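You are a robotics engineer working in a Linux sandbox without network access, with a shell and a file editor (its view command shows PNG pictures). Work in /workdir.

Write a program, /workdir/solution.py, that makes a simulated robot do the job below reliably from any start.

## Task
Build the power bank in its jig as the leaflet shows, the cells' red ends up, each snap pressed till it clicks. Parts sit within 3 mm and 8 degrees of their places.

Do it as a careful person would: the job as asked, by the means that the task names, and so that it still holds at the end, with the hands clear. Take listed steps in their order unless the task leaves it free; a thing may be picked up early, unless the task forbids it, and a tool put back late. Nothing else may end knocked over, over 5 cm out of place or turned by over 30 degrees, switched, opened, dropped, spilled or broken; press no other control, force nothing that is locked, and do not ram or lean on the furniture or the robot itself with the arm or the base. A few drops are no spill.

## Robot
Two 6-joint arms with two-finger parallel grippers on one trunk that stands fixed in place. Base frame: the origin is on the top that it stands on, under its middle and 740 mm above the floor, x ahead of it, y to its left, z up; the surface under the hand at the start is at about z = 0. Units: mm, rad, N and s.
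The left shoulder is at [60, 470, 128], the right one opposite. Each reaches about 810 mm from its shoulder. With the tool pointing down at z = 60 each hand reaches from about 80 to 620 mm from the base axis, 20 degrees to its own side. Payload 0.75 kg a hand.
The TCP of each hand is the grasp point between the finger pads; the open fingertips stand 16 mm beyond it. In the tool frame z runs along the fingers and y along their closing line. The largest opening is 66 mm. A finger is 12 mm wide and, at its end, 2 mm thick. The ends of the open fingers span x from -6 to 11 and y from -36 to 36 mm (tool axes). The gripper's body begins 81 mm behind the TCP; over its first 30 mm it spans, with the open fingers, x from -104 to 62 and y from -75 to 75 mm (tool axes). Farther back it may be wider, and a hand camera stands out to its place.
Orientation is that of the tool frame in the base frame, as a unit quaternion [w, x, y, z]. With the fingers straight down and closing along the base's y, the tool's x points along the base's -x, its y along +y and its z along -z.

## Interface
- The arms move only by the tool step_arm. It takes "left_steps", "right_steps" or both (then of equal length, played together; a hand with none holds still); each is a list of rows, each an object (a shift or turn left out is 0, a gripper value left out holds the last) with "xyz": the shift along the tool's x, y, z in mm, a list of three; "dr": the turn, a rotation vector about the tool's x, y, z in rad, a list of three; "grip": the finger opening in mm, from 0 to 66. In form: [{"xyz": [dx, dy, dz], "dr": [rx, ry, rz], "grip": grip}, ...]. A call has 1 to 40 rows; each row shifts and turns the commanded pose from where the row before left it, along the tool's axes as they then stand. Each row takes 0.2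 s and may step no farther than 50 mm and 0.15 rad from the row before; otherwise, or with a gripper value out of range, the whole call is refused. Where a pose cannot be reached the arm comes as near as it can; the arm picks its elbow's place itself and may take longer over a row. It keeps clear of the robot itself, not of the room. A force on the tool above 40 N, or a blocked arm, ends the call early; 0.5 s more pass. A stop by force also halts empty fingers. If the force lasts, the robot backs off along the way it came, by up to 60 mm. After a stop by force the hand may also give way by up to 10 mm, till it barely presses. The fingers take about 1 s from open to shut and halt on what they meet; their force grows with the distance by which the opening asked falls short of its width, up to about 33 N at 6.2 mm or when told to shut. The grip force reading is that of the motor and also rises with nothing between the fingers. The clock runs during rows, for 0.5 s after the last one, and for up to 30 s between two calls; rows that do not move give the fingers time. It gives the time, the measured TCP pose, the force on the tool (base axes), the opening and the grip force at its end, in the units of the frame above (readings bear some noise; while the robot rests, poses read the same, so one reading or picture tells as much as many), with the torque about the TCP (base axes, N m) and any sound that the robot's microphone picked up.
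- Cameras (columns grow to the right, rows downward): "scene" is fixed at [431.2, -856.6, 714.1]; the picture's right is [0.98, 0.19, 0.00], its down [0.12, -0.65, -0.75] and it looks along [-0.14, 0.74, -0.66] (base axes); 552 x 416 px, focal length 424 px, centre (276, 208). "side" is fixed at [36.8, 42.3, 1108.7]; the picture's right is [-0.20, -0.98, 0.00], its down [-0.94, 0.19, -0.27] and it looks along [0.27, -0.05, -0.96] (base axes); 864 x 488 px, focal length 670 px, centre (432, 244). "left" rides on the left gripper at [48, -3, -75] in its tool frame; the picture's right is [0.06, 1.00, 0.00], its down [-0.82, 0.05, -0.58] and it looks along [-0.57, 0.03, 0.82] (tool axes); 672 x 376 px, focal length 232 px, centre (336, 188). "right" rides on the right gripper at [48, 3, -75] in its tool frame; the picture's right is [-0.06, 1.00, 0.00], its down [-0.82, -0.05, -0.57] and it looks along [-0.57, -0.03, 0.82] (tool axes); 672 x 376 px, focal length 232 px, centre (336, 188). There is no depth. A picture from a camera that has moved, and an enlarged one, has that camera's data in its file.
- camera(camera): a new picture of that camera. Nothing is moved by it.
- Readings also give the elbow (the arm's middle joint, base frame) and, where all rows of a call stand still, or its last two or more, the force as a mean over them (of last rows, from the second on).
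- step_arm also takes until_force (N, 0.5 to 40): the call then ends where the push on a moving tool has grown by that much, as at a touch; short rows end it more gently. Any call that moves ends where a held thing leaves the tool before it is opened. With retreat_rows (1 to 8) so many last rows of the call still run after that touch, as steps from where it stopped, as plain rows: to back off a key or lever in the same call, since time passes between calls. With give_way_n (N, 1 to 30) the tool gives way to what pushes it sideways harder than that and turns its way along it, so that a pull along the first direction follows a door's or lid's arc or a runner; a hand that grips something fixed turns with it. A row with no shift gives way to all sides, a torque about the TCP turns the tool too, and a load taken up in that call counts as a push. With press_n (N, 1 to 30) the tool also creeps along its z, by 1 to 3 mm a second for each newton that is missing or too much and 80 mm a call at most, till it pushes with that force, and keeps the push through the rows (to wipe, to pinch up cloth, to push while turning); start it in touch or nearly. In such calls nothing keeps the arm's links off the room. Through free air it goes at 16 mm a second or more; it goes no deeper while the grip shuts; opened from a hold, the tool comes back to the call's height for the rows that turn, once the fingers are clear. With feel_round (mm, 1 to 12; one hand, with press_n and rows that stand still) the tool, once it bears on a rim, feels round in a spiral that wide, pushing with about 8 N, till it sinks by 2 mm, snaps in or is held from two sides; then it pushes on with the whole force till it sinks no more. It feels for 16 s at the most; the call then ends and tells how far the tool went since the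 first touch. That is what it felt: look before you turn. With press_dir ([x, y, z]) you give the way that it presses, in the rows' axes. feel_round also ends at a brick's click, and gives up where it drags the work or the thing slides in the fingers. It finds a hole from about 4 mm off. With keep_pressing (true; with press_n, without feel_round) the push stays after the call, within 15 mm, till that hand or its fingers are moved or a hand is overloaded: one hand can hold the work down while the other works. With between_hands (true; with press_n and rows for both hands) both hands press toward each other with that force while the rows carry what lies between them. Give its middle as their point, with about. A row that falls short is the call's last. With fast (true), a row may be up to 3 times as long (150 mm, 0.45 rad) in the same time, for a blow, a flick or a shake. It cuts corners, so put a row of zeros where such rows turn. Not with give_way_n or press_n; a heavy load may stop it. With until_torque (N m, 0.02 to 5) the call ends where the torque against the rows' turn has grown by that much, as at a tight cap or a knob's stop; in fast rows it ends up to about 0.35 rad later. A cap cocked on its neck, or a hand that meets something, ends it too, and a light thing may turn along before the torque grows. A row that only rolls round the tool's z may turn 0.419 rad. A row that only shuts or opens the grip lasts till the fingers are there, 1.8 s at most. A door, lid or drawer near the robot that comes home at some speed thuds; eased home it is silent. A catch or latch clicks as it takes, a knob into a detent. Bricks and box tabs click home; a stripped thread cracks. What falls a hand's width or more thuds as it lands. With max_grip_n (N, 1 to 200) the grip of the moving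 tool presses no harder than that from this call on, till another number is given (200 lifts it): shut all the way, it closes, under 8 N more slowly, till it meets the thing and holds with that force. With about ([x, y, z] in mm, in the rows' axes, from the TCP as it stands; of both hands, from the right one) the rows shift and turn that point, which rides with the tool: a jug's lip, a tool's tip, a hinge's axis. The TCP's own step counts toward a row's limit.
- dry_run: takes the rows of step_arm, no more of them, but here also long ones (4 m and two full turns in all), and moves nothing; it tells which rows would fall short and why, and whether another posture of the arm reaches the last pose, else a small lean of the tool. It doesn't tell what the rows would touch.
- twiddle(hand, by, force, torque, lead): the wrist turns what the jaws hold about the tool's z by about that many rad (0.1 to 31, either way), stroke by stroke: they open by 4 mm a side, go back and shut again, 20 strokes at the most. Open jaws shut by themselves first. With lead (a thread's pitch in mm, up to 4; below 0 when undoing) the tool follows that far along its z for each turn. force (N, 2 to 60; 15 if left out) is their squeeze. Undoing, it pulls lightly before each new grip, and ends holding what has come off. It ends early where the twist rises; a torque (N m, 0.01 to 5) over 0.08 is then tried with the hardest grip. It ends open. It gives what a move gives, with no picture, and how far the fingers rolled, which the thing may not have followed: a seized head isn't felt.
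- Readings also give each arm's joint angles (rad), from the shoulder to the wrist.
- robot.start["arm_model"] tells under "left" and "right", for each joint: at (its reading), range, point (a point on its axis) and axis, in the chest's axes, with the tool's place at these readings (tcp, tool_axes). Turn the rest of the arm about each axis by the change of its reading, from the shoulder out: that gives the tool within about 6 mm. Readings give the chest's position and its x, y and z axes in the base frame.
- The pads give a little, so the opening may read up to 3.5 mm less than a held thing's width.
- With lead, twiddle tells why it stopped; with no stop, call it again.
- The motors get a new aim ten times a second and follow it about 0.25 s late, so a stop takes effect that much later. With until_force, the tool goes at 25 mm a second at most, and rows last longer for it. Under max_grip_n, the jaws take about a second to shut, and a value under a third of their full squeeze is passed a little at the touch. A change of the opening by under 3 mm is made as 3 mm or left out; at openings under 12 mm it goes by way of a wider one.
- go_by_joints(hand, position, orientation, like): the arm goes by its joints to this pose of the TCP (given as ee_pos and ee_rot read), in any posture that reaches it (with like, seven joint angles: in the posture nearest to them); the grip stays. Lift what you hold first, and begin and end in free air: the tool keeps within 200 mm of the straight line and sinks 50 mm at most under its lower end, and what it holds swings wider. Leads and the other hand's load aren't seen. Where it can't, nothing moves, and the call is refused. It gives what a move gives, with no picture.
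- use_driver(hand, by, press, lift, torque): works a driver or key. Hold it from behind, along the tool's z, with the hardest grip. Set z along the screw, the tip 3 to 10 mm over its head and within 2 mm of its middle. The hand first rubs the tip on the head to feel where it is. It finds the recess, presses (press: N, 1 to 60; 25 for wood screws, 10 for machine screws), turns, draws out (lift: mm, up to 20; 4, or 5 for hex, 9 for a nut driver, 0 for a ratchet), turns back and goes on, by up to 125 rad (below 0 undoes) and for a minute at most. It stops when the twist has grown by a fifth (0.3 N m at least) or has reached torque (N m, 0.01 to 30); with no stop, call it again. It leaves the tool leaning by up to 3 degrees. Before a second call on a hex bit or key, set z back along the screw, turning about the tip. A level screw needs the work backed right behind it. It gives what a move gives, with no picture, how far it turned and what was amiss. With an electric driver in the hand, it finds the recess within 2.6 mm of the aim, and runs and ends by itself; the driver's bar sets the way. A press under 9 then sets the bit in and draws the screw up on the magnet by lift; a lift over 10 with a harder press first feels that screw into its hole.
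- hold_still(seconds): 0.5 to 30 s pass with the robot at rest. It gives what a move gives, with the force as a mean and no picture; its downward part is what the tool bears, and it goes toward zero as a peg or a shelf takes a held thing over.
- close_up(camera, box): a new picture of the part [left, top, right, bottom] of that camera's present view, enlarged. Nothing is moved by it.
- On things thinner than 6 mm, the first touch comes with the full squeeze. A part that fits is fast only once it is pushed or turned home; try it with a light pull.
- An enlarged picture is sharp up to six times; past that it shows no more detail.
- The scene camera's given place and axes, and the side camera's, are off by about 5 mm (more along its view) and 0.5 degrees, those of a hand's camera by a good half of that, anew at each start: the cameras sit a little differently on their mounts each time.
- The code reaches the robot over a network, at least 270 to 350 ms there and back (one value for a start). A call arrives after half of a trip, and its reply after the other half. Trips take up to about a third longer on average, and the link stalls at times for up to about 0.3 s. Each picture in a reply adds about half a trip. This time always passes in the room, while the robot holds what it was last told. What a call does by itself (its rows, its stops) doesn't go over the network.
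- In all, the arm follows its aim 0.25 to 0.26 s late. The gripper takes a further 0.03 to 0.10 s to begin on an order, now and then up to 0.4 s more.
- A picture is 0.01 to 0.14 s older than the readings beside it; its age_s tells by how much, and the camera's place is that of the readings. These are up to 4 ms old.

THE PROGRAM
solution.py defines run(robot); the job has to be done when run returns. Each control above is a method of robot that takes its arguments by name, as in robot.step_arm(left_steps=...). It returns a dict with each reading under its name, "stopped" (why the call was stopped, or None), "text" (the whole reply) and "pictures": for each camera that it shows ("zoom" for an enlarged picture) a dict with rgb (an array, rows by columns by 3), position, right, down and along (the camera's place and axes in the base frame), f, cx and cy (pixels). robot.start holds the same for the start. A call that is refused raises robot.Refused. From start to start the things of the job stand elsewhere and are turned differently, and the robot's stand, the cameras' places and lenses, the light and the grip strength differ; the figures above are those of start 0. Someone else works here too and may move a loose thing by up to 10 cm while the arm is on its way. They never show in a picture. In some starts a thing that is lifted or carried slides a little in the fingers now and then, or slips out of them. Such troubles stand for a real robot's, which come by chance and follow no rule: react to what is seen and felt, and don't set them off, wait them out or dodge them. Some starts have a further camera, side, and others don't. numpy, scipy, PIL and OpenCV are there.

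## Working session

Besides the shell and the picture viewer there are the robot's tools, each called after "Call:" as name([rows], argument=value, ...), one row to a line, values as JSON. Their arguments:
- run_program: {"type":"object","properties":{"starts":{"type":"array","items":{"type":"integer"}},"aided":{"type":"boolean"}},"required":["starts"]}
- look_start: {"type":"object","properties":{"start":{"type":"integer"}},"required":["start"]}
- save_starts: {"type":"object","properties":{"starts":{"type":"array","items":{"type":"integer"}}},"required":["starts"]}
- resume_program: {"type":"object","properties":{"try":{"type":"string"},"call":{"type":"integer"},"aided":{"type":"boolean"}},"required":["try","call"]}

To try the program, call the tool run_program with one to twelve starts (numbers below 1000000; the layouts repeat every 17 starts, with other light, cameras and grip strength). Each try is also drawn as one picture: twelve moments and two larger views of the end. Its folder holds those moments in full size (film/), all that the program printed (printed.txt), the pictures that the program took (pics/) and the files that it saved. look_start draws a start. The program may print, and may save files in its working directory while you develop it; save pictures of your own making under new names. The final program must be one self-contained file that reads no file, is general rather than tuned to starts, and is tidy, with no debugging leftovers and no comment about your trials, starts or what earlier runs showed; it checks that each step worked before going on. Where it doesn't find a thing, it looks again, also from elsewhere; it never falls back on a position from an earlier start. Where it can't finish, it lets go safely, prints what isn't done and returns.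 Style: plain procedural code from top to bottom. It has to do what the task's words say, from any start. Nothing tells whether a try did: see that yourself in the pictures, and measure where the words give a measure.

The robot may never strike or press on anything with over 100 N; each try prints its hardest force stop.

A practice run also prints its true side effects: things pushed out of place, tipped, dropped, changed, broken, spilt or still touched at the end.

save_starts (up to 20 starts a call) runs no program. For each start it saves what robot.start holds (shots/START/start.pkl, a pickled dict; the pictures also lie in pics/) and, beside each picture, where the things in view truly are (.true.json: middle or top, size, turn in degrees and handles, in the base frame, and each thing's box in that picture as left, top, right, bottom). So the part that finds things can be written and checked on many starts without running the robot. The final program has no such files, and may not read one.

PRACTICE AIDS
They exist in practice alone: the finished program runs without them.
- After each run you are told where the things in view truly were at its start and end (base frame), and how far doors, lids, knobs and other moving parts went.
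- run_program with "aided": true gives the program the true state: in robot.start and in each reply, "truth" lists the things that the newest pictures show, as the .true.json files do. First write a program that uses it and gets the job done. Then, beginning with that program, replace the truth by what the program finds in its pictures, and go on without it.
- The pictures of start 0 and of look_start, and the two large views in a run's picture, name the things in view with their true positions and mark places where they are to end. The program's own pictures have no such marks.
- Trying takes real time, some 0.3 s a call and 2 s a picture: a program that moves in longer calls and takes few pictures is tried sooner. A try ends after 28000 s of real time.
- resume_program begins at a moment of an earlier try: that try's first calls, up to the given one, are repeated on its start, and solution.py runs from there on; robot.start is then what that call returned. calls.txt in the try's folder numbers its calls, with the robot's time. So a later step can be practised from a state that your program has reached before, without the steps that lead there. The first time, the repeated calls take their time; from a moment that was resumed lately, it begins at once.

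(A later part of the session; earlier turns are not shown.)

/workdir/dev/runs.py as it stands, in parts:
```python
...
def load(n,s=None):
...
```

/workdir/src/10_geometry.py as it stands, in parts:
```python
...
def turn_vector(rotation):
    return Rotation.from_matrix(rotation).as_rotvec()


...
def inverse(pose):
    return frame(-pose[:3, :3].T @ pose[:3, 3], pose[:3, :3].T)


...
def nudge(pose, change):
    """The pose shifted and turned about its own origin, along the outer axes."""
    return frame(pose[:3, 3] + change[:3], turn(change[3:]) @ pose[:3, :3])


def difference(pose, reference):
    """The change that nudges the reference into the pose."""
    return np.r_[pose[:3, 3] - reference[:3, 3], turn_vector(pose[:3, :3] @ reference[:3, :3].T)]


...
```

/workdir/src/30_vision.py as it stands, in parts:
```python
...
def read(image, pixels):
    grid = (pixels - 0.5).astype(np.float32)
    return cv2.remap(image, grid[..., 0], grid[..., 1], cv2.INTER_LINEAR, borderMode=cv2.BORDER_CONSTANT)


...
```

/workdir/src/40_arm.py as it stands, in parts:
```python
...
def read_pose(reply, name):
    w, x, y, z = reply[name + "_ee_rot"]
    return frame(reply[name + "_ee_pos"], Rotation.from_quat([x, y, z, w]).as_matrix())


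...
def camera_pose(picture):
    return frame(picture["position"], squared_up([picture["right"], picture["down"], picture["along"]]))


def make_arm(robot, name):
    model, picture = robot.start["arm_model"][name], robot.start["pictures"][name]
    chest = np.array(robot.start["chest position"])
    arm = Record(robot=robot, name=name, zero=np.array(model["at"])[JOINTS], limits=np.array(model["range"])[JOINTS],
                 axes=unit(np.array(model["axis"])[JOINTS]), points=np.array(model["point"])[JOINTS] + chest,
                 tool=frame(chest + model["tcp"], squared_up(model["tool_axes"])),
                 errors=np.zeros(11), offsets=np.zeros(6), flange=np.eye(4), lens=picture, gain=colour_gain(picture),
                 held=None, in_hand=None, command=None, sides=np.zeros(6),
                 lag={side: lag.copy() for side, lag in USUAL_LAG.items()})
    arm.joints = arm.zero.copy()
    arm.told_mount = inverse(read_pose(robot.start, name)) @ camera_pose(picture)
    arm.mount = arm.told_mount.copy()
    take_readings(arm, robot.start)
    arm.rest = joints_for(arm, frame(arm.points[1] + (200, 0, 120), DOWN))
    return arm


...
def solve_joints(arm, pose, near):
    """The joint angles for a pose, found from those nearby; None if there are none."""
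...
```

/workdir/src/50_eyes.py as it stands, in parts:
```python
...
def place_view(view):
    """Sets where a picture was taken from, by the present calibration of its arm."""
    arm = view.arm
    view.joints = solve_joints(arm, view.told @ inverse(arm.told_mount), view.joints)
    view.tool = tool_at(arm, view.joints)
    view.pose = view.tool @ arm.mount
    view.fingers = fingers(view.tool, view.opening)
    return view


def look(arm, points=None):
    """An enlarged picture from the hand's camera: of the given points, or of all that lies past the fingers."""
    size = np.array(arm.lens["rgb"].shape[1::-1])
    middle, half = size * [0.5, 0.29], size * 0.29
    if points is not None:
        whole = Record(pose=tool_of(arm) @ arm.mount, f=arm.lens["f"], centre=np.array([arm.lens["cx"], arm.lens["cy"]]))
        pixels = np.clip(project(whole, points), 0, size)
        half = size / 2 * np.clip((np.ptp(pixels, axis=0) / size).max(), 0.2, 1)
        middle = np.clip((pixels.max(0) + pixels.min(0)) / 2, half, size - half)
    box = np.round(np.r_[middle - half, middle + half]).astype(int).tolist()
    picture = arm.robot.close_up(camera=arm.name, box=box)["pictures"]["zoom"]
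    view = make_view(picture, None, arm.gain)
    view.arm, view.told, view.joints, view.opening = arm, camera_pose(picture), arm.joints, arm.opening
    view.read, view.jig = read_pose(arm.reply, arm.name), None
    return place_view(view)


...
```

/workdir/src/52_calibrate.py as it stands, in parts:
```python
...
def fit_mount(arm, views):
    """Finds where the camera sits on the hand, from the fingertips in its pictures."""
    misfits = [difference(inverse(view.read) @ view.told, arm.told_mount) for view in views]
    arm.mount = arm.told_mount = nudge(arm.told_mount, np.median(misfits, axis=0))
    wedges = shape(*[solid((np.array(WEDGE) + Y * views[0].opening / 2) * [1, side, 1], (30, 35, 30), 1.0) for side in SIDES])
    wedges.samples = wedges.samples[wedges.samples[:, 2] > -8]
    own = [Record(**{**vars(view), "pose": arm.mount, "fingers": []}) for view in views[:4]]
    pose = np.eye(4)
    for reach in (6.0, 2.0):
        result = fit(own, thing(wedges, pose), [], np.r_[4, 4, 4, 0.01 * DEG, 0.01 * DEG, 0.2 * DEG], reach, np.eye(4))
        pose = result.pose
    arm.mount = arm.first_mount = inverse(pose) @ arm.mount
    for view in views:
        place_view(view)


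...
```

```bash
cd /workdir && cat src/65*.py src/70*.py src/80*.py dev/dev.py dev/m1.py dev/pv.py dev/runs.py build.py
```

```text
# ---------------------------------------------------------------- choosing an arm and a grasp

STANDOFF = 70  # how far back along the fingers the hand looks at a part before it takes it


def grasp(x, low, width, heading, tilt, cost=0.0):
    """A pinch about the upright at x, with the fingertips reaching down to the height low (in the part's axes)."""
    rotation = turn(Z * heading * DEG) @ turn(Y * tilt * DEG) @ DOWN
    tip = np.array([x, 0, low + 4.85 * abs(math.sin(tilt * DEG))]) + rotation[:, 2] * [5, 5, 0]
    return Record(pose=frame(tip - rotation @ TIP, rotation), width=width, cost=cost + (tilt / 22) ** 2)


def wall_pinch(top, tilt, flip):
    """A pinch on the narrow wall of the sleeve, at one of its open ends."""
    rotation = (np.eye(3) if top else turn(X * math.pi)) @ turn(X * tilt * DEG) @ turn(Z * flip * math.pi / 2) @ DOWN
    tip = np.array([49.25, 0, 84 if top else 0]) + 19 * rotation[:, 2] - Y * 9 * rotation[1, 2] / abs(rotation[2, 2])
    return Record(pose=frame(tip - rotation @ TIP, rotation), width=1.5, cost=3 + ((abs(tilt) - 45) / 15) ** 2)


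TILTS = (0, -10, 10, -20, 20, -30, 30, -40)
GRASPS = {
    LOWER: [grasp(x, 13, 47, 0, tilt, abs(x) / 15) for x in (0, -22, 22) for tilt in TILTS],
    CELL: [grasp(0, 53 - abs(tilt) / 10, 18.3, 0, tilt) for tilt in TILTS + (40, -50, 50)],
    UPPER: [grasp(x, 2.5, 47, 0, tilt, abs(x) / 15) for x in (0, -22, 22) for tilt in TILTS],
    PLATE: [grasp(0, low, 44, 0, tilt, 3 * (low > 0)) for low in (-2, 0.2) for tilt in TILTS],
    CIRCUIT: [grasp(-19, 4.5, 25, heading, tilt) for heading in (0, 180) for tilt in TILTS],
    EMITTER: [grasp(0, 3, 12, 0, tilt) for tilt in TILTS],
    DISPLAY: [grasp(0, 3, width, heading + half, tilt) for width, heading in ((16, 0), (24, 90)) for half in (0, 180) for tilt in TILTS],
    SLEEVE: [grasp(x, 62, 57, 0, tilt, abs(x + 20) / 30) for x in (-20, 0, 20) for tilt in TILTS]
            + [wall_pinch(top, side * tilt, flip) for top in (True, False) for side in SIDES for tilt in (35, 45) for flip in SIDES],
    CAP: [grasp(x, 7.5, 57, heading, tilt, abs(x) / 15) for x in (0, -22, 22) for heading in (0, 180) for tilt in TILTS],
    KNOB: [grasp(0, 1.5, 13, 0, tilt) for tilt in TILTS],
}


def equivalents(model, pose):
    """The poses in which a part looks as it does in this one."""
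    count = min(model.repeats, 24)
    if model.repeats == ROUND and abs(pose[2, 2]) < 0.99:
        pose = pose @ flat(0, 0, 0, math.atan2(pose[2, 1], pose[2, 0]))
    return [pose @ flat(0, 0, 0, 2 * math.pi * k / count) for k in range(count)]


def backed(tool, distance):
    return tool @ frame(-Z * distance)


def strain(arm, tool, rise):
    """A quick measure of how awkward a pose of the tool is for an arm; infinite where it is out of the question."""
    wrist = apply(tool, -200 * Z) - arm.points[1]
    stretch = max(norm(wrist), norm(wrist + Z * rise), norm(wrist - tool[:3, 2] * STANDOFF))
    if stretch > 594 or tool[2, 2] > -0.45 or norm(wrist[:2]) < 110:
        return math.inf
    outward = unit(wrist * [1, 1, 0])
    sideways = np.cross(outward, tool[:3, 2])[2]
    return (max(stretch - 520, 0) / 35) ** 2 + (2 * sideways) ** 2 + 0.5 * (1 + tool[:3, 0] @ outward)


def stance(arm, hold, pose, site):
    """How an arm holds a part in a pose at a site, with a cost; None if it can't come and go there."""
    tool = pose @ hold.pose
    for drop in site.drops:
        lowest = hand_points(raised(tool, drop), hold.width)
        if lowest[:, 2].min() > -0.1 and clearance(lowest, site.things, 1) > 0.4:
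            break
    else:
        return None
    tool = raised(tool, drop)
    joints = joints_for(arm, tool)
    if joints is None:
        return None
    away = [joints_for(arm, goal, joints) for goal in (backed(tool, STANDOFF), raised(tool, site.rise - drop))]
    if any(stop is None for stop in away) or min(link_clearance(arm, stop, site.things) for stop in away + [joints]) < 5:
        return None
    best = None
    for gap in site.gaps:
        opening = min(hold.width + 2 * gap, 66)
        points = [hand_points(backed(tool, distance), opening) for distance in (0, 12, 28, 48, STANDOFF)]
        room = min(clearance(points[0][-len(BODY_POINTS):], site.things, 16) - 4, clearance(np.vstack(points), site.things, 12),
                   clearance(hand_points(raised(tool, site.rise / 2), hold.width), site.things, 12), points[0][-len(BODY_POINTS):, 2].min() - 6)
        cost = 9 / (room + 1) + 4 / gap + 2 * drop / (site.drops[-1] + 1) + 8 * max(abs(joints[5]) - 2.6, 0) + 8 * max(joints[4] - 1.9, 0)
        if room > site.least and (best is None or cost < best.cost):
            best = Record(arm=arm, hold=hold, pose=pose, joints=joints, opening=opening, drop=drop, room=room, cost=cost)
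    return best


def best_stance(arm, hold, site, limit=math.inf):
    """The cheapest stance over all poses that are alike at a site; None if none costs less than the limit."""
    if (arm, hold) not in site.stances:
        best = None
        for awkward, pose in sorted(((strain(arm, pose @ hold.pose, site.rise), pose) for pose in site.poses), key=lambda s: s[0]):
            if awkward + 1 >= (best.cost if best else 40):
                break
            found = stance(arm, hold, pose, site)
            if found:
                found.cost += awkward
                best = found if best is None or found.cost < best.cost else best
        site.stances[arm, hold] = best
    best = site.stances[arm, hold]
    return best if best and best.cost < limit else None


def make_site(model, pose, things, rise=25, drops=(0,), gaps=(9, 4.5), least=1.2):
    near = [item for item in things if norm(middle_of(item) - pose[:3, 3]) < 420 + item.shape.radius]
    return Record(pose=pose, poses=equivalents(model, pose), things=near, rise=rise, drops=drops, gaps=gaps, least=least, stances={})


def best_move(scene, model, source, target, shunned=(), limit=math.inf):
    """The cheapest way for one hand to take a part from one site to another; None if there is none."""
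    def floor(arm, hold):
        return hold.cost + 2 + sum(min(strain(arm, pose @ hold.pose, site.rise) for pose in site.poses) for site in (source, target))

    best = None
    for least, arm, hold in sorted(((floor(arm, hold), arm, hold) for arm in scene.arms for hold in GRASPS[model]), key=lambda s: s[0]):
        if least >= limit:
            break
        doubt = hold.cost + 2 * shunned.count(hold)
        take = best_stance(arm, hold, source, limit - doubt - 1)
        put = take and best_stance(arm, hold, target, limit - doubt - take.cost)
        if put:
            limit = doubt + take.cost + put.cost
            best = Record(take=take, put=put, cost=limit, target=target)
    return best

# ---------------------------------------------------------------- taking parts

def surroundings(item, margin):
    return np.vstack([corners_of(item) + margin * np.array([x, y, 0]) for x, y in CORNERS])


def sight_part(scene, arm, item, reach, prior):
    """Takes a picture of a loose part and corrects its pose; gives the fit, or None if the part is not there."""
    view = look(arm, surroundings(item, reach + 6))
    spins = item.shape.repeats == ROUND and tilt_of(item.pose) < 0.5
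    yaws = [0] if spins or reach < 5 else np.array([-6, -3, 0, 3, 6]) * DEG
    result = judge(view, item, neighbours(item, obstacles(scene)), reach, yaws, prior)
    note("sight", item.shape.name, result.score, result.quality, difference(result.pose, item.pose), view=view, items=[thing(item.shape, result.pose)])
    if result.score < 0.35:
        return None
    result = fit([view], thing(item.shape, result.pose), neighbours(item, obstacles(scene)), prior, 1.2, item.pose)
    item.pose = result.pose
    return result


def sight_held(scene, arm, prior, view=None):
    """Finds how the held part sits in the hand; False if it is not seen there."""
    item = arm.held
    item.pose = tool_of(arm) @ arm.in_hand
    view = view or look(arm, surroundings(item, 6))
    item.pose = view.tool @ arm.in_hand
    result = fit([view], item, obstacles(scene), prior, 3.0)
    result = fit([view], thing(item.shape, result.pose), obstacles(scene), prior, 1.2, item.pose)
    note("held", item.shape.name, result.quality, result.support, difference(inverse(view.tool) @ result.pose, arm.in_hand), view=view, items=[thing(item.shape, result.pose)])
    if result.quality < 0.4:
        return False
    item.pose, arm.in_hand = result.pose, inverse(view.tool) @ result.pose
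    return True


def take(scene, item, plan):
    """Picks a loose part up, looking at it on the way in."""
    arm, hold = plan.arm, plan.hold
    spin = inverse(item.pose) @ plan.pose
    travel(scene, arm, joints_for(arm, backed(plan.pose @ hold.pose, STANDOFF), plan.joints))
    set_grip(arm, plan.opening)
    prior = spread(10, 4, 2, 8)
    for reach, distance in ((14, 24), (3, 0)):
        result = sight_part(scene, arm, item, reach, prior)
        if result is None:
            raise Setback("the %s is not where it was" % item.shape.name)
        prior = result.covariance + np.diag(spread(0.4, 0.4, 0.2, 0.2) ** 2)
        tool = item.pose @ spin @ hold.pose
        move_to(arm, backed(tool, distance))
        trim(arm, backed(tool, distance), TIP, 1.0, 1.2 if distance == 0 else 4)
        note("miss", miss_of(arm, backed(tool, distance), TIP))
    set_grip(arm, 0)
    note("gripped", arm.opening, hold.width, miss_of(arm, tool, TIP))
    if not hold.width - 5 < arm.opening < hold.width + 2:
        raise Setback("the fingers did not close on the %s" % item.shape.name)
    arm.held, arm.in_hand = item, inverse(tool_of(arm)) @ item.pose @ spin
    arm.in_hand[1, 3] = inverse(hold.pose)[1, 3]
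    move_to(arm, raised(tool_of(arm), 22), stride=10)
    if not sight_held(scene, arm, spread(2, 2, 3, 3)):
        raise Setback("the %s is not in the hand" % item.shape.name)


# ---------------------------------------------------------------- putting parts in their seats

def glance(scene, arm, jig):
    """A picture of the work in the jig and of the part in the hand."""
    work = thing(joined([scene.jig] + scene.built, scene.jig.pose), jig)
    arm.held.pose = tool_of(arm) @ arm.in_hand
    view = look(arm, np.vstack([corners_of(work), surroundings(arm.held, 4)]))
    if not sight_held(scene, arm, spread(1, 1, 1.5, 1.5), view):
        raise Setback("the %s is not in the hand" % arm.held.shape.name)
    view.fingers = view.fingers + [thing(arm.held.shape, arm.held.pose)]
    return view


def locate_work(scene, views, jig, reach):
    """Where the jig lies for the arm that took these pictures, judged by all that stands in it."""
    work, pose = joined([scene.jig] + scene.built, scene.jig.pose), jig
    for span in (reach, 1.2):
        result = fit(views, thing(work, pose), obstacles(scene, scene.jig)[:0], spread(reach / 2, reach / 2, 0.5, 0.5), span, jig)
        pose = result.pose
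    for view in views:
        note("jig", result.quality, result.support, difference(pose, jig), np.sqrt(np.diag(result.covariance)), view=view, items=[thing(work, pose)])
    return pose


def put(scene, plan, step):
    arm = plan.arm
    item, seat, jig = arm.held, inverse(scene.jig.pose) @ plan.pose, scene.jig.pose

    def tool_for(height):
        return raised(jig @ seat, height) @ inverse(arm.in_hand)

    travel(scene, arm, joints_for(arm, tool_for(step.rise), plan.joints))
    views = []
    for side in SIDES if item.shape.radius > 36 else ():
        aside = nudge(tool_for(step.rise), np.r_[side * 45 * unit(tool_for(0)[:3, 1] * [1, 1, 0]), 0, 0, 0])
        joints = joints_for(arm, aside, plan.joints)
        if joints is not None and clearance(carried_points(arm, joints), obstacles(scene)) > 6:
            move_to(arm, aside)
            views.append(glance(scene, arm, jig))
    move_to(arm, tool_for(step.entry + 14))
    views.append(glance(scene, arm, jig))
    jig = locate_work(scene, views, jig, 5)
    foot = arm.in_hand[:3, 3]
    for attempt in range(5):
        move_to(arm, over(arm, tool_for(step.entry), foot, 4.5), stride=5)
        jig = locate_work(scene, views + [glance(scene, arm, jig)], jig, 2)
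        trim(arm, over(arm, tool_for(step.entry), foot, 4.5), foot, 0.5, 2)
        note("over", miss_of(arm, tool_for(step.entry), foot), arm.reply[arm.name + "_force"])
        sink(arm, foot, miss_of(arm, tool_for(max(step.entry - 4, -2)), foot)[2])
        note("sunk", miss_of(arm, tool_for(step.entry), foot), arm.reply[arm.name + "_force"], heard(arm.reply))
        if miss_of(arm, tool_for(step.entry), foot)[2] > -2:
            sink(arm, foot, 4)
            note("sunk more", miss_of(arm, tool_for(step.entry), foot), arm.reply[arm.name + "_force"], heard(arm.reply))
        if miss_of(arm, tool_for(step.entry), foot)[2] < -min(2, step.entry / 2):
            break
        glance(scene, arm, jig)
        move_to(arm, tool_for(step.entry + 12))
    else:
        raise Setback("the %s does not go in" % item.shape.name)
    if step.entry > 4:
        move_to(arm, tool_for(plan.drop - 1), stride=4, free=False)
    note("down", miss_of(arm, tool_for(0), foot), arm.reply[arm.name + "_force"], heard(arm.reply))
    if plan.drop == 0:
        unloaded = command_of(arm)
        for force in (5, 10, 15, 20):
            ok = bear(arm, unloaded, [-Z * force] * 3, foot)
            note("press", force, miss_of(arm, tool_for(0), foot), arm.reply[arm.name + "_force"], heard(arm.reply))
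            if heard(arm.reply) or not ok:
                break
        if ok:
            bear(arm, unloaded, [-Z * 3, Z * 0], foot)
    set_grip(arm, plan.opening)
    note("released", heard(arm.reply))
    arm.held = None
    scene.loose.remove(item)
    move_to(arm, backed(tool_of(arm), 45))
    view = look(arm, np.vstack([corners_of(scene.jig), surroundings(item, 8)]))
    view.fingers = view.fingers + [thing(item.shape, jig @ seat)]
    jig = locate_work(scene, [view], jig, 2.5)
    view = look(arm, surroundings(item, 8))
    local = [thing(other.shape, jig @ inverse(scene.jig.pose) @ other.pose) for other in scene.built + [scene.jig]]
    result = fit([view], thing(item.shape, jig @ seat), local, spread(2, 8, 3, 3), 6)
    result = fit([view], thing(item.shape, result.pose), local, spread(2, 8, 3, 3), 1.5)
    note("seated", result.quality, difference(inverse(jig) @ result.pose, seat), view=view, items=[thing(item.shape, result.pose)])
    item.pose = scene.jig.pose @ seat
    scene.built.append(item)


def heard(reply):
    return [line for line in reply["text"].splitlines() if not line.startswith(("t:", "left_", "right_", "chest", "left joints", "right joints"))]

# ---------------------------------------------------------------- the job

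def step_of(model, x, y, z, entry, rise, drops=(0,)):
    """A part, its seat on the jig, the height over the seat at which it first meets the rest, and that of a clear way in."""
    return Record(model=model, seat=flat(x, y, z), entry=entry, rise=rise, drops=drops)


STEPS = ([step_of(LOWER, 0, 0, 10, 11, 40)]
         + [step_of(CELL, x, y, 10, 26, 80, (0, 4, 8, 11, 14, 17, 20)) for x, y in SOCKETS]
         + [step_of(UPPER, 0, 0, 64, 11, 40), step_of(PLATE, 0, 0, 79, 7, 35, (0, 1, 2, 3, 4)), step_of(CIRCUIT, 0, 0, 82, 2, 30),
            step_of(EMITTER, 19, -12, 84.2, 2, 30), step_of(DISPLAY, 13, 7, 84.2, 2, 30), step_of(SLEEVE, 0, 0, 16, 82, 100),
            step_of(CAP, 0, 0, 93, 7, 35, (0, 1)), step_of(KNOB, 36, 0, 108, 2, 30)])


def make_scene(robot):
    arms = [make_arm(robot, name) for name in ("left", "right")]
    jig = thing(JIG, np.eye(4))
    fixtures = [jig, thing(MAST, np.eye(4))] + [thing(ARM_BASE, frame(arm.points[1] * [1, 1, 0])) for arm in arms]
    return Record(arms=arms, jig=jig, fixtures=fixtures, loose=[], built=[], sights=[], table=None)


def install(scene, step):
    best = None
    for item in [item for item in scene.loose if item.shape is step.model]:
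        things = obstacles(scene, item)
        target = make_site(step.model, scene.jig.pose @ step.seat, things, step.rise, step.drops, (2.5,), 0.3)
        move = best_move(scene, step.model, make_site(step.model, item.pose, things), target, limit=best[1].cost if best else math.inf)
        best = (item, move) if move else best
    if best is None:
        raise Setback("no way to move the " + step.model.name)
    item, move = best
    note("plan", step.model.name, move.take.arm.name, move.cost, math.acos(-move.take.hold.pose[2, 2]) / DEG, move.put.drop, move.take.opening)
    take(scene, item, move.take)
    put(scene, move.put, step)
# ---- dev harness
import sys,pickle,time,os,traceback,io; sys.path.insert(0,'/workdir/dev')
import base
np.set_printoptions(precision=1,suppress=True,linewidth=200)
DEV=Record(robot=None,out=open('notes.txt','w'),k=0,first=0)
def _fmt(a):
    if isinstance(a,(float,np.floating)): return '%.2f'%a
    if isinstance(a,np.ndarray) and a.shape==(6,): a=np.r_[a[:3],a[3:]/DEG]
    return str(a)
def note(*a,view=None,items=()):
    tag=''
    if view is not None:
        DEV.k+=1; tag=' #%d'%DEV.k; os.makedirs('v',exist_ok=True)
        v=Record(**{**vars(view),'rgb':view.rgb.astype(np.float32),'slopes':{}}); im=(255*(v.rgb/255)**.75).astype(np.uint8)
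        for it in items:
            e=expected_edges(v,it,[o for o in items if o is not it],most=500)
            if e is None: continue
            sp=max(2.5,.6/pixel_size(v,it)); off,cl=match_edges(v,e,it.pose,sp)
            for u,o,c in zip(project(v,apply(it.pose,e.points)),off,cl):
                cv2.circle(im,(int((u[0]-.5)*8),int((u[1]-.5)*8)),8,(0,255,255) if c>.2 and abs(o)<.6*sp else (255,0,255),-1,8,3)
        cv2.imwrite('v/%d.jpg'%DEV.k,im[...,::-1])
        pickle.dump(dict(jpg=cv2.imencode('.png',view.rgb)[1],pose=view.pose,f=view.f,centre=view.centre,tool=view.tool,opening=view.opening,items=[(getattr(i.shape,'name',None),i.pose) for i in items]),open('v/%d.pkl'%DEV.k,'wb'))
    print('%d'%(len(DEV.robot.log)-1+DEV.first),*[_fmt(x) for x in a],end=tag+'\n',file=DEV.out,flush=True)
_SHARED={n:v for n,v in list(globals().items()) if isinstance(v,Record) and hasattr(v,'solids')}
class _P(pickle.Pickler):
    def persistent_id(s,o):
        if o is DEV.robot: return ('robot',)
        if isinstance(o,Record):
            for n,v in _SHARED.items():
                if v is o: return ('shape',n)
    def reducer_override(s,o):
        return (_rec,(),vars(o)) if type(o) is Record else NotImplemented
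def _rec(): return Record()
import types; _m=types.ModuleType('devrec'); _m._rec=_rec; _rec.__module__='devrec'; sys.modules['devrec']=_m
class _U(pickle.Unpickler):
    def persistent_load(s,p): return DEV.robot if p[0]=='robot' else _SHARED[p[1]]
def checkpoint(scene,k):
    key='%.1f_%.1f_%.1f'%(*scene.arms[0].reply['left_ee_pos'][:1],*scene.arms[0].reply['right_ee_pos'][:2])
    last=[r for n,kw,r in DEV.robot.log if 'left_ee_pos' in r][-1]; n=len(DEV.robot.log)-1+DEV.first
    os.makedirs('/workdir/ck',exist_ok=True)
    _P(open('/workdir/ck/%s.pkl'%_key(last),'wb')).dump((scene,k,n)); note('=== checkpoint step',k,'call',n,'t',last['t'],'cpu',round(time.process_time()))
def _key(r): return '_'.join('%.2f'%x for x in r['left_joint angles'][:2]+r['right_joint angles'][:2]+[r['chest axes'][0][1]*0])+'_%d'%r['t']
def restore(robot):
    f='/workdir/ck/%s.pkl'%_key(robot.start)
    if robot.start['t']>1:
        if not os.path.exists(f):
            import glob; c=glob.glob(f.rsplit('_',1)[0]+'_*.pkl'); f=min(c,key=lambda g:abs(int(g.rsplit('_',1)[1][:-4])-robot.start['t']))
        scene,k,DEV.first=_U(open(f,'rb')).load(); return scene,k
def run(robot):
    DEV.robot=robot=base.Log(robot); t0=time.time()
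    try: main(robot)
    except Exception: traceback.print_exc(file=DEV.out); print(traceback.format_exc()[-300:])
    finally: robot.save(); DEV.out.flush(); print('wall',round(time.time()-t0),'cpu',round(time.process_time()))
def main(robot):
    got=restore(robot)
    if got: scene,first=got
    else:
        scene=make_scene(robot); survey(scene); first=0
        note('found',[(i.shape.name[:5],round(float(i.score),2)) for i in scene.loose+scene.fixtures[4:]])
    for k in range(first,len(STEPS)):
        play(scene.arms[0],[{}]); checkpoint(scene,k)
        install(scene,STEPS[k])
exec(open('/workdir/dev/vis.py').read())
BY={v.name:v for v in list(globals().values()) if isinstance(v,Record) and hasattr(v,'name')}
def nview(run,k):
    d=glob.glob('/workdir/runs/%s*'%run)[0]; p=pickle.load(open(f'{d}/v/{k}.pkl','rb'))
    v=Record(rgb=cv2.imdecode(p['jpg'],1),pose=p['pose'],f=p['f'],centre=p['centre'],tool=p['tool'],fingers=fingers(p['tool'],p['opening']))
    return v,[thing(BY.get(n),q) for n,q in p['items']]
def raw(run,k,g=.55): return (255*(nview(run,k)[0].rgb/255)**g).astype(np.uint8)
if __name__=='__main__' and len(sys.argv)>3:
    mont([raw(sys.argv[1],k) for k in sys.argv[3:]],int(sys.argv[2]),'/workdir/view/a.png',1)
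def wire(view,item,box=None,k=3,g=.55,others=(),col=(255,0,0)):
    im=(255*(view.rgb/255)**g).astype(np.uint8); x0,y0,x1,y1=box or (0,0,im.shape[1],im.shape[0])
    im=cv2.resize(im[y0:y1,x0:x1],None,fx=k,fy=k,interpolation=cv2.INTER_CUBIC)
    s=item.shape.samples; P=apply(item.pose,np.vstack([s[:,:3]+s[:,3:6]*f for f in (-.25,.25)])); eye=view.pose[:3,3]
    d=cast(eye,unit(P-eye),[item]+list(others))[0]; vis=d>norm(P-eye,axis=1)-.05
    for u in (project(view,P[vis])-[x0,y0])*k-.5: cv2.circle(im,(int(u[0]*8),int(u[1]*8)),8,col,-1,8,3)
    return im
from scipy.spatial import cKDTree
def pfit(make,p0,obs,reaches=(1.0,.7,.5,.4),sd=1.0,pose_sd=None):
    """obs: list of (view,pose,others)"""
    names=list(p0); p=np.array([p0[n] for n in names],float); first=p.copy(); n=len(p)
    obs=[(Record(**{**vars(v),'rgb':v.rgb.astype(np.float32),'slopes':{}}),q,o) for v,q,o in obs]; poses=[o[1] for o in obs]
    for reach in reaches:
        m=make(**dict(zip(names,p))); S=m.samples; D=[]
        key=lambda S:np.c_[S[:,:3],.05*(S[:,6:9]+S[:,9:])]
        for k in range(n):
            S2=make(**dict(zip(names,p+1e-3*np.eye(n)[k]))).samples; d,j=cKDTree(key(S2)).query(key(S)); D.append((S2[j,:3]-S[:,:3])/1e-3*(d<.01)[:,None])
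        D=np.array(D); tree=cKDTree(S[:,:3]); N=n+6*len(obs); H=np.zeros((N,N)); g=np.zeros(N); tot=0
        for k,(v,_,oth) in enumerate(obs):
            e=expected_edges(v,thing(m,poses[k]),oth,most=5000)
            if e is None: continue
            sp=max(2,reach/pixel_size(v,thing(m,poses[k]))); off,cl=match_edges(v,e,poses[k],sp); Jp=edge_jacobian(v,e,poses[k]); i=tree.query(e.points)[1]
            J=np.zeros((len(i),N)); J[:,:n]=np.einsum('knc,nc->nk',D[:,i],Jp[:,:3]@poses[k][:3,:3]); J[:,n+6*k:n+6*k+6]=Jp
            w=e.weight*cl*(cl>.12)/(1+(off/(.5*sp))**2); H+=J.T@(J*w[:,None]); g+=J.T@(w*off); tot+=w.sum()
            H[n+6*k:n+6*k+6,n+6*k:n+6*k+6]+=np.diag(1/(spread(1,1,.5,.5) if pose_sd is None else pose_sd)**2)
        H[range(n),range(n)]+=1/sd**2; g[:n]-=(p-first)/sd**2
        dx=np.linalg.solve(H,g); p+=dx[:n]; poses=[nudge(q,dx[n+6*k:n+6*k+6]) for k,q in enumerate(poses)]
    s=np.sqrt(np.diag(np.linalg.inv(H)))[:n]
    print(round(tot),', '.join('%s=%.2f(%.2f)'%x for x in zip(names,p,s))); return make(**dict(zip(names,p))),poses
import pickle,glob,json,os,numpy as np,sys
from PIL import Image
sys.path.insert(0,'/workdir')
from mont import mont
FILES={}
def load(n,s=None):
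    d=glob.glob(f'/workdir/runs/{n:03d}_*' if s is None else f'/workdir/runs/{n:03d}_start{s}')[0]
    L=pickle.load(open(d+'/log.pkl','rb'))
    fs=sorted(glob.glob(d+'/pics/*.png'),key=lambda f:int(os.path.basename(f).split('_')[0]))
    fs=[f for f in fs if int(os.path.basename(f).split('_')[0])>0]
    idx=[i for i,(n,k,r) in enumerate(L) if i>0 and r['pictures']]
    if len(fs)!=len(idx): print('picture count differs',len(fs),len(idx))
    FILES[d]=dict(zip(idx[::-1],fs[::-1]))
    return d,L
def picf(f):
    p=json.load(open(f[:-4]+'.json')); p={k:(np.array(v) if isinstance(v,list) else v) for k,v in p.items()}
    p['rgb']=np.asarray(Image.open(f).convert('RGB')); return p
def pic(d,i): return picf(FILES[d][i])
import sys,glob
parts=[open(f).read() for f in sorted(glob.glob('/workdir/src/*.py'))]
if len(sys.argv)>1: parts+=[open('/workdir/dev/'+n+'.py').read() for n in sys.argv[1:]]
open('/workdir/solution.py','w').write('\n'.join(p.rstrip('\n')+'\n' for p in parts))
```

```bash
cd /workdir && export OPENBLAS_NUM_THREADS=1 && cat dev/base.py | head -40 && cat dev/vis.py | head -30 && ls runs && cat > /tmp/a.py <<'E'
exec(open('/workdir/dev/vis.py').read())
d,L=load(12,20)
start=L[0][2]
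last=start
for i,(n,k,r) in enumerate(L):
    if 'left_ee_pos' in r: last=r
    if n=='close_up':
        p=r['pictures']['zoom']; cam=k['camera']
        m0=inverse(read_pose(start,cam))@camera_pose(start['pictures'][cam])
        T=read_pose(last,cam); dd=difference(camera_pose(p),T@m0)
        print(i,cam,np.round(T[:3,3]),np.round(dd[:3],2),np.round(dd[:3]@T[:3,:3],2),np.round(dd[3:]*1000,1),p.get('age_s'),np.round(last[cam+'_joint angles'],2))
print(L[3][2].keys()); 
E
python3 /tmp/a.py
```

```text
import numpy as np, pickle, math, time
from scipy.spatial.transform import Rotation as Rot
def q2R(q): return Rot.from_quat([q[1],q[2],q[3],q[0]]).as_matrix()
def R2q(R):
    q=Rot.from_matrix(R).as_quat(); return [float(q[3]),float(q[0]),float(q[1]),float(q[2])]
def rv(v): return Rot.from_rotvec(v).as_matrix()
def lg(R): return Rot.from_matrix(R).as_rotvec()
def T(R=None,p=(0,0,0)):
    M=np.eye(4)
    if R is not None: M[:3,:3]=R
    M[:3,3]=p; return M
def inv(M):
    return T(M[:3,:3].T,-M[:3,:3].T@M[:3,3])
DOWN=np.diag([-1.,1,-1])
def Rz(a): return rv([0,0,a])
def Rx(a): return rv([a,0,0])
def Ry(a): return rv([0,a,0])
D=math.pi/180
class Log:
    def __init__(s,robot):
        s.tag=None; s.robot=robot; s.start=robot.start; s.Refused=robot.Refused; s.log=[('start',{},s.strip(robot.start))]; s.tag=None
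    def strip(s,r):
        r=dict(r); r['pictures']={k:{a:b for a,b in v.items() if a!='rgb'} for k,v in r.get('pictures',{}).items()}; r['tag']=getattr(s,'tag',None); r['wall']=time.time(); return r
    def __getattr__(s,n):
        def f(**k):
            r=getattr(s.robot,n)(**k); s.log.append((n,k,s.strip(r))); return r
        return f
    def save(s): pickle.dump(s.log,open('log.pkl','wb'))
def pose(r,h): return T(q2R(r[h+'_ee_rot']),r[h+'_ee_pos'])
def rows_to(A,B,step=35,turn=0.12,n=None):
    w=lg(A[:3,:3].T@B[:3,:3]); d=B[:3,3]-A[:3,3]
    n=n or max(1,math.ceil(np.linalg.norm(d)/step),math.ceil(np.linalg.norm(w)/turn))
    return [{"xyz":((A[:3,:3]@rv(w*i/n)).T@d/n).tolist(),"dr":(w/n).tolist()} for i in range(n)]
class Arm:
    def __init__(s,robot,h): s.r=robot; s.h=h; s.cmd=pose(robot.start,h); s.last=robot.start
    def go(s,B,still=1,grip=None,step=35,**k):
        rows=rows_to(s.cmd,B,step)+[{} for _ in range(still)]
        if grip is not None: rows[0]['grip']=grip
        s.last=s.r.step_arm(**{s.h+'_steps':rows},**k); s.cmd=B.copy(); return s.last
    def pose(s): return pose(s.last,s.h)
import sys,glob; sys.path.insert(0,'/workdir/dev')
from runs import *
import base
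for _f in sorted(glob.glob('/workdir/src/*.py')): exec(compile(open(_f).read(),_f,'exec'))
np.set_printoptions(precision=2,suppress=True,linewidth=200)
def V(p,pose=None): return make_view(p,base.campose(p) if pose is None else pose,np.ones(3))
def draw(view,items,others=(),gamma=.7,scale=1):
    view=Record(**{**vars(view),'rgb':view.rgb.astype(np.float32),'slopes':{}})
    im=(255*(view.rgb/255)**gamma).astype(np.uint8)
    if scale!=1: im=cv2.resize(im,None,fx=scale,fy=scale,interpolation=cv2.INTER_CUBIC)
    for it in items:
        e=expected_edges(view,it,[o for o in list(items)+list(others) if o is not it],most=1500)
        if e is None: continue
        sp=max(2.5,.6/pixel_size(view,it))
        off,cl=match_edges(view,e,it.pose,sp)
        for u,o,c in zip(project(view,apply(it.pose,e.points)),off,cl):
            cv2.circle(im,(int((u[0]*scale-.5)*8),int((u[1]*scale-.5)*8)),6,(0,255,255) if c>.2 and abs(o)<.6*sp else (255,0,255),-1,8,3)
    return im
def geom(model,obs,iters=4,reach=1.5,fixed=()):
    """obs: list of (view,pose,others). Fits each solid's bounding box."""
    obs=[(Record(**{**vars(v),'rgb':v.rgb.astype(np.float32),'slopes':{}}),p,o) for v,p,o in obs]
    S=list(model.solids); n=len(S); poses=[o[1] for o in obs]
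    box0=np.array([np.r_[s.points.min(0),s.points.max(0)] for s in S]); box=box0.copy()
    for it in range(iters):
        cur=[]
        for s,b0,b in zip(S,box0,box):
            lo,hi=b[:3],np.maximum(b[3:],b[:3]+.04)
            if b0[5]-b0[2]<.2: lo=lo.copy(); lo[2]=hi[2]-(b0[5]-b0[2])
            cur.append(solid(lo+(s.points-b0[:3])/(b0[3:]-b0[:3])*(hi-lo),s.colour,1.0))
        m=shape(*cur); sid=np.concatenate([[i]*len(s.samples) for i,s in enumerate(cur)])
002_start4
003_start4
004_start4
005_start4
006_start4
007_start3
007_start6
008_start3
009_start17
009_start18
009_start19
009_start20
009_start21
009_start22
009_start23
009_start24
009_start25
010_start17
010_start18
010_start19
010_start20
010_start21
010_start22
010_start23
010_start24
010_start25
011_start20
011_start21
011_start23
011_start24
011_start25
011_start26
011_start27
011_start28
011_start29
011_start30
011_start31
011_start33
012_start20
013_start20
014_start20
015_start20
016_start20
017_start20
5 left [ 28. 115. 338.] [-0.31  0.33  0.25] [ 0.42  0.21 -0.22] [-0.3  1.6 -0.7] 0.076 [ 1.52 -0.06  0.    1.3   0.27  1.75  1.38]
7 left [136. 121. 338.] [-0.23 -0.1   0.38] [ 0.32 -0.15 -0.29] [-0.5  0.1 -1.3] 0.094 [ 1.21 -0.06  0.    1.3   0.27  1.74  1.39]
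9 left [243. 162. 336.] [ 0.33 -0.41  0.4 ] [-0.05 -0.58 -0.3 ] [0.7 0.4 0.4] 0.096 [ 0.89 -0.06  0.    1.31  0.27  1.73  1.38]
11 left [330. 234. 337.] [ 0.47 -0.47  0.39] [ 0.05 -0.73 -0.24] [-1.1  0.6 -0.8] 0.081 [ 0.57 -0.06  0.    1.3   0.27  1.74  1.39]
13 left [386. 330. 336.] [ 0.83 -0.64  0.21] [ 0.18 -1.05  0.04] [ 0.8  0.1 -1.8] 0.09 [ 0.26 -0.07  0.    1.31  0.28  1.74  1.39]
15 left [416. 436. 337.] [ 1.1  -0.6   0.18] [ 0.37 -1.2   0.16] [-0.7  1.1 -0.2] 0.082 [-0.05 -0.07  0.    1.31  0.27  1.74  1.38]
17 left [410. 548. 338.] [ 1.24 -0.53  0.25] [ 0.68 -1.18  0.15] [-0.1  0.  -0.3] 0.09 [-0.37 -0.06  0.    1.3   0.27  1.74  1.39]
20 right [  28. -116.  337.] [ 0.16 -0.18 -0.04] [-0.12 -0.21 -0.03] [-0.2 -0.8 -0.8] 0.091 [ 1.51 -0.07  0.    1.32  0.27  1.74  1.38]
22 right [ 138. -123.  338.] [-0.22 -0.11  0.26] [ 0.26 -0.08 -0.23] [-0.6  0.7 -1.6] 0.097 [ 1.2  -0.06  0.    1.31  0.27  1.75  1.39]
24 right [ 239. -161.  339.] [-0.34  0.35 -0.04] [0.43 0.15 0.18] [-1.2 -0.1 -0.5] 0.109 [ 0.9  -0.07  0.    1.31  0.27  1.74  1.4 ]
26 right [ 325. -238.  338.] [-0.27  0.94  0.4 ] [ 0.89  0.56 -0.09] [1.1 0.4 0.6] 0.077 [ 0.57 -0.08  0.    1.32  0.27  1.75  1.38]
28 right [ 388. -327.  337.] [ 0.52  0.98 -0.01] [0.56 0.89 0.34] [ 1.4  1.6 -1.2] 0.089 [ 0.26 -0.06  0.    1.31  0.27  1.74  1.39]
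30 right [ 414. -436.  338.] [0.34 1.56 0.07] [1.43 0.6  0.38] [ 1.3 -0.7 -1.1] 0.098 [-0.05 -0.07  0.    1.31  0.27  1.74  1.39]
32 right [ 408. -547.  338.] [0.75 1.62 0.25] [1.7  0.55 0.25] [2.7 0.1 0.5] 0.1 [-0.37 -0.07  0.    1.31  0.27  1.74  1.39]
35 left [208.  30. 264.] [-0.21  0.91  0.01] [ 0.92  0.1  -0.1 ] [ 2.8  0.3 -0. ] 0.093 [1.24 0.33 0.   1.   0.02 1.72 0.01]
37 left [163.  10. 194.] [-0.39  0.64 -0.23] [0.72 0.31 0.04] [ 1.4 -0.7 -1.9] 0.077 [ 1.44  0.26  0.    1.35 -0.21  1.35  0.86]
39 left [242.  34. 193.] [ 0.12  1.22 -0.27] [ 1.24 -0.18 -0.06] [ 1.  -2.3  0.5] 0.084 [ 1.09  0.26  0.    1.37  0.22  1.33 -0.76]
41 left [225.  42. 191.] [ 0.08 -0.45  0.42] [ 0.15 -0.57 -0.21] [ 0.9  0.6 -1.2] 0.085 [1.08 0.13 0.   1.58 0.33 1.13 1.3 ]
43 left [206.  27. 196.] [ 1.43 -0.31  0.38] [ 0.57 -1.39 -0.14] [-1.5 -1.1  0.5] 0.096 [1.22 0.11 0.   1.6  0.09 1.03 2.86]
45 left [172.  23. 191.] [ 1.23  1.17 -0.07] [ 1.58 -0.6   0.17] [ 0.7 -2.3  0.5] 0.074 [ 1.45  0.15  0.    1.57 -0.33  1.14 -1.16]
47 left [156. 164. 255.] [-0.22  0.76 -0.33] [ 0.84  0.07 -0.12] [ 1.4 -1.2  1.2] 0.079 [ 1.26 -0.46  0.    2.02  0.    1.05  0.07]
50 right [ 201. -110.  270.] [ 1.38 -0.96 -0.33] [ 0.43 -1.64  0.28] [-0.7 -1.7 -0.5] 0.106 [ 1.2   0.02  0.    1.41 -0.    1.59 -0.  ]
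52 right [ 229. -124.  198.] [ 2.4  -0.51 -0.4 ] [ 1.17 -2.19 -0.02] [-0.1 -0.8  0.9] 0.086 [ 0.99 -0.04  0.    1.74  0.26  1.25 -0.91]
54 right [ 154. -100.  194.] [ 0.73 -0.51 -0.37] [-0.21 -0.85  0.42] [ 1.3 -0.7 -2. ] 0.082 [ 1.4  -0.05  0.    1.76 -0.17  1.24  0.83]
56 right [ 157. -118.  189.] [2.7  0.43 0.26] [ 2.29 -1.35  0.68] [ 0.6 -0.8 -1.3] 0.082 [ 1.44 -0.17  0.    1.94 -0.3   1.08 -1.2 ]
58 right [ 181. -123.  196.] [1.56 2.16 0.41] [2.6  0.02 0.7 ] [ 0.4  0.  -1. ] 0.077 [ 1.26 -0.22  0.    1.98 -0.05  0.96 -2.81]
60 right [ 217. -138.  194.] [0.09 0.32 0.25] [ 0.06  0.4  -0.08] [-0.1  0.8 -0.8] 0.084 [ 0.94 -0.17  0.    1.95  0.41  1.08  1.1 ]
62 right [ 135. -257.  260.] [ 1.3  -0.61 -0.72] [ 0.5  -1.45  0.49] [-1.2 -1.9 -2.2] 0.104 [ 1.18 -0.81  0.    2.21  0.06  1.19 -0.06]
65 right [ 180. -297.  180.] [ 0.15 -0.7  -0.29] [ 0.2  -0.71  0.24] [ 2.  -0.5  1.1] 0.099 [ 1.04 -0.6   0.    2.28 -0.08  1.31  0.63]
67 right [ 212. -322.  182.] [ 1.42 -1.13 -0.38] [ 0.76 -1.68  0.15] [-1.6 -1.1 -1.4] 0.108 [ 0.6  -0.6   0.    2.28  0.18  1.3  -0.72]
71 right [326. -38. 101.] [ 2.06 -0.32 -0.27] [ 0.86 -1.9   0.16] [-1.6 -1.4  0.5] 0.103 [ 1.    0.57  0.    1.16  0.05  1.42 -0.85]
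75 right [326. -37.  56.] [ 1.94 -0.14 -0.1 ] [ 0.65 -1.84 -0.01] [-1.5 -0.7 -2.2] 0.079 [ 1.    0.61  0.    1.24  0.06  1.3  -0.86]
79 right [325. -38.  52.] [ 2.39 -0.48  0.1 ] [ 1.08 -2.17 -0.25] [-0.3 -1.7 -1. ] 0.091 [ 1.    0.62  0.    1.24  0.06  1.3  -0.85]
81 right [214. -51.  84.] [ 1.72 -0.59 -0.37] [ 0.61 -1.73  0.28] [-0.4 -0.9 -0.9] 0.109 [ 1.2   0.38  0.    1.54  0.05  1.24 -0.4 ]
84 right [216. -50.  56.] [ 2.06 -0.7  -0.22] [ 0.7  -2.07  0.1 ] [-2.8 -0.7 -1.1] 0.095 [ 1.19  0.42  0.    1.57  0.06  1.16 -0.4 ]
dict_keys(['stopped', 'text', 't', 'left_ee_pos', 'left_ee_rot', 'left_force', 'left_wrist_torque', 'left_opening', 'left_gripper_force', 'left_joint angles', 'left_elbow', 'right_ee_pos', 'right_ee_rot', 'right_force', 'right_wrist_torque', 'right_opening', 'right_gripper_force', 'right_joint angles', 'right_elbow', 'chest position', 'chest axes', 'truth', 'pictures', 'tag', 'wall'])
```

```bash
cd /workdir && export OPENBLAS_NUM_THREADS=1 && cat > /tmp/a.py <<'E'
exec(open('/workdir/dev/vis.py').read())
for run,s in ((12,20),(11,23),(11,27)):
  d,L=load(run,s)
  for arm in ('left','right'):
    start=L[0][2]; last=start; rows=[]
    for i,(n,k,r) in enumerate(L):
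        if 'left_ee_pos' in r: last=r
        if n=='close_up' and k['camera']==arm:
            rows.append((read_pose(last,arm),camera_pose(r['pictures']['zoom'])))
    rows.append((read_pose(start,arm),camera_pose(start['pictures'][arm])))
    A=np.vstack([np.c_[T[:3,:3],np.eye(3)] for T,C in rows]); b=np.concatenate([C[:3,3]-T[:3,3] for T,C in rows])
    x=np.linalg.lstsq(A,b,rcond=None)[0]; res=(A@x-b).reshape(-1,3)
    rot=np.array([turn_vector(T[:3,:3].T@C[:3,:3]@(rows[-1][0][:3,:3].T@rows[-1][1][:3,:3]).T) for T,C in rows])
    print(arm,x,res.std(0),abs(res).max(0),rot.std(0)*1000)
print(r.get('pictures')); print(L[5][2]['pictures'], L[5][2]['text']); print(L[4][2]['text'])
E
python3 /tmp/a.py
```

```text
left [ 47.57  -2.75 -75.54   0.65   0.47   0.29] [0.11 0.13 0.07] [0.21 0.27 0.12] [0.85 0.89 0.75]
right [ 47.6    2.88 -75.32   1.25   0.54  -0.1 ] [0.18 0.18 0.15] [0.42 0.38 0.3 ] [0.99 1.09 0.88]
left [ 47.54  -2.85 -75.31  -0.36  -0.4    0.24] [0.21 0.16 0.2 ] [0.47 0.39 0.42] [1.7  1.4  0.86]
right [ 47.53   2.87 -75.75  -0.78  -0.29  -0.48] [0.16 0.22 0.12] [0.33 0.73 0.21] [1.48 1.39 0.93]
left [ 47.63  -2.91 -75.55  -0.65   0.35   0.2 ] [0.18 0.1  0.18] [0.32 0.18 0.36] [1.15 1.91 0.86]
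right [ 47.61   2.96 -75.73  -0.66   0.97  -0.54] [0.26 0.23 0.14] [0.57 0.65 0.3 ] [0.91 1.   1.31]
{}
{'zoom': {'position': array([  2.3, 136.6, 423.1]), 'right': array([ 0.11,  0.97, -0.19]), 'down': array([ 0.93, -0.03,  0.37]), 'along': array([ 0.35, -0.22, -0.91]), 'f': 399.1, 'cx': 336.0, 'cy': 323.9, 'age_s': 0.029}} 1.72 times; it has an f, cx and cy of its own
t: 9.5
left_ee_pos: [30.1, 116.8, 339.8]
left_ee_rot: [-0.118, 0.097, 0.984, -0.093]
left_force: [0.5, -0.3, -4.9]
left_wrist_torque: [-0.18, -0.03, 0.09]
left_opening: 66.0
left_gripper_force: 0.1
left_joint angles: [1.508, -0.07, 0.0, 1.304, 0.267, 1.751, 1.379]
left_elbow: [61.9, 431.1, 431.1]
right_ee_pos: [260.3, -469.5, 248.2]
right_ee_rot: [0.002, 0.0, 1.0, -0.002]
right_force: [4.0, 0.2, 1.2]
right_wrist_torque: [0.04, 0.08, 0.0]
right_opening: 66.0
right_gripper_force: 0.0
right_joint angles: [0.005, -0.524, 0.0, 1.993, -0.003, 1.67, 0.005]
right_elbow: [-39.0, -471.1, 418.0]
left joints allow a turn about the tool's z of: [4.363, -1.571]
chest position: [-0.1, -0.2, 128.1]
chest axes: [[1.0, 0.0, 0.0], [0.0, 1.0, 0.0], [0.0, 0.0, 1.0]]
```

```bash
cd /workdir && python3 - <<'E'
import re
def sub(f,a,b):
    s=open(f).read(); assert a in s,(f,a); open(f,'w').write(s.replace(a,b))
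sub('src/50_eyes.py',"    view.joints = solve_joints(arm, view.told @ inverse(arm.told_mount), view.joints)\n","")
sub('src/50_eyes.py',"""    view.arm, view.told, view.joints, view.opening = arm, camera_pose(picture), arm.joints, arm.opening
    view.read, view.jig = read_pose(arm.reply, arm.name), None
""","""    view.arm, view.joints, view.opening, view.jig = arm, arm.joints, arm.opening, None
""")
sub('src/52_calibrate.py',"""    misfits = [difference(inverse(view.read) @ view.told, arm.told_mount) for view in views]
    arm.mount = arm.told_mount = nudge(arm.told_mount, np.median(misfits, axis=0))
""","")
sub('src/40_arm.py',"""    arm.told_mount = inverse(read_pose(robot.start, name)) @ camera_pose(picture)
    arm.mount = arm.told_mount.copy()
""","""    arm.mount = inverse(read_pose(robot.start, name)) @ camera_pose(picture)
""")
E
rm -f ck/*; python3 build.py dev m1
```

```text
(no output)
```

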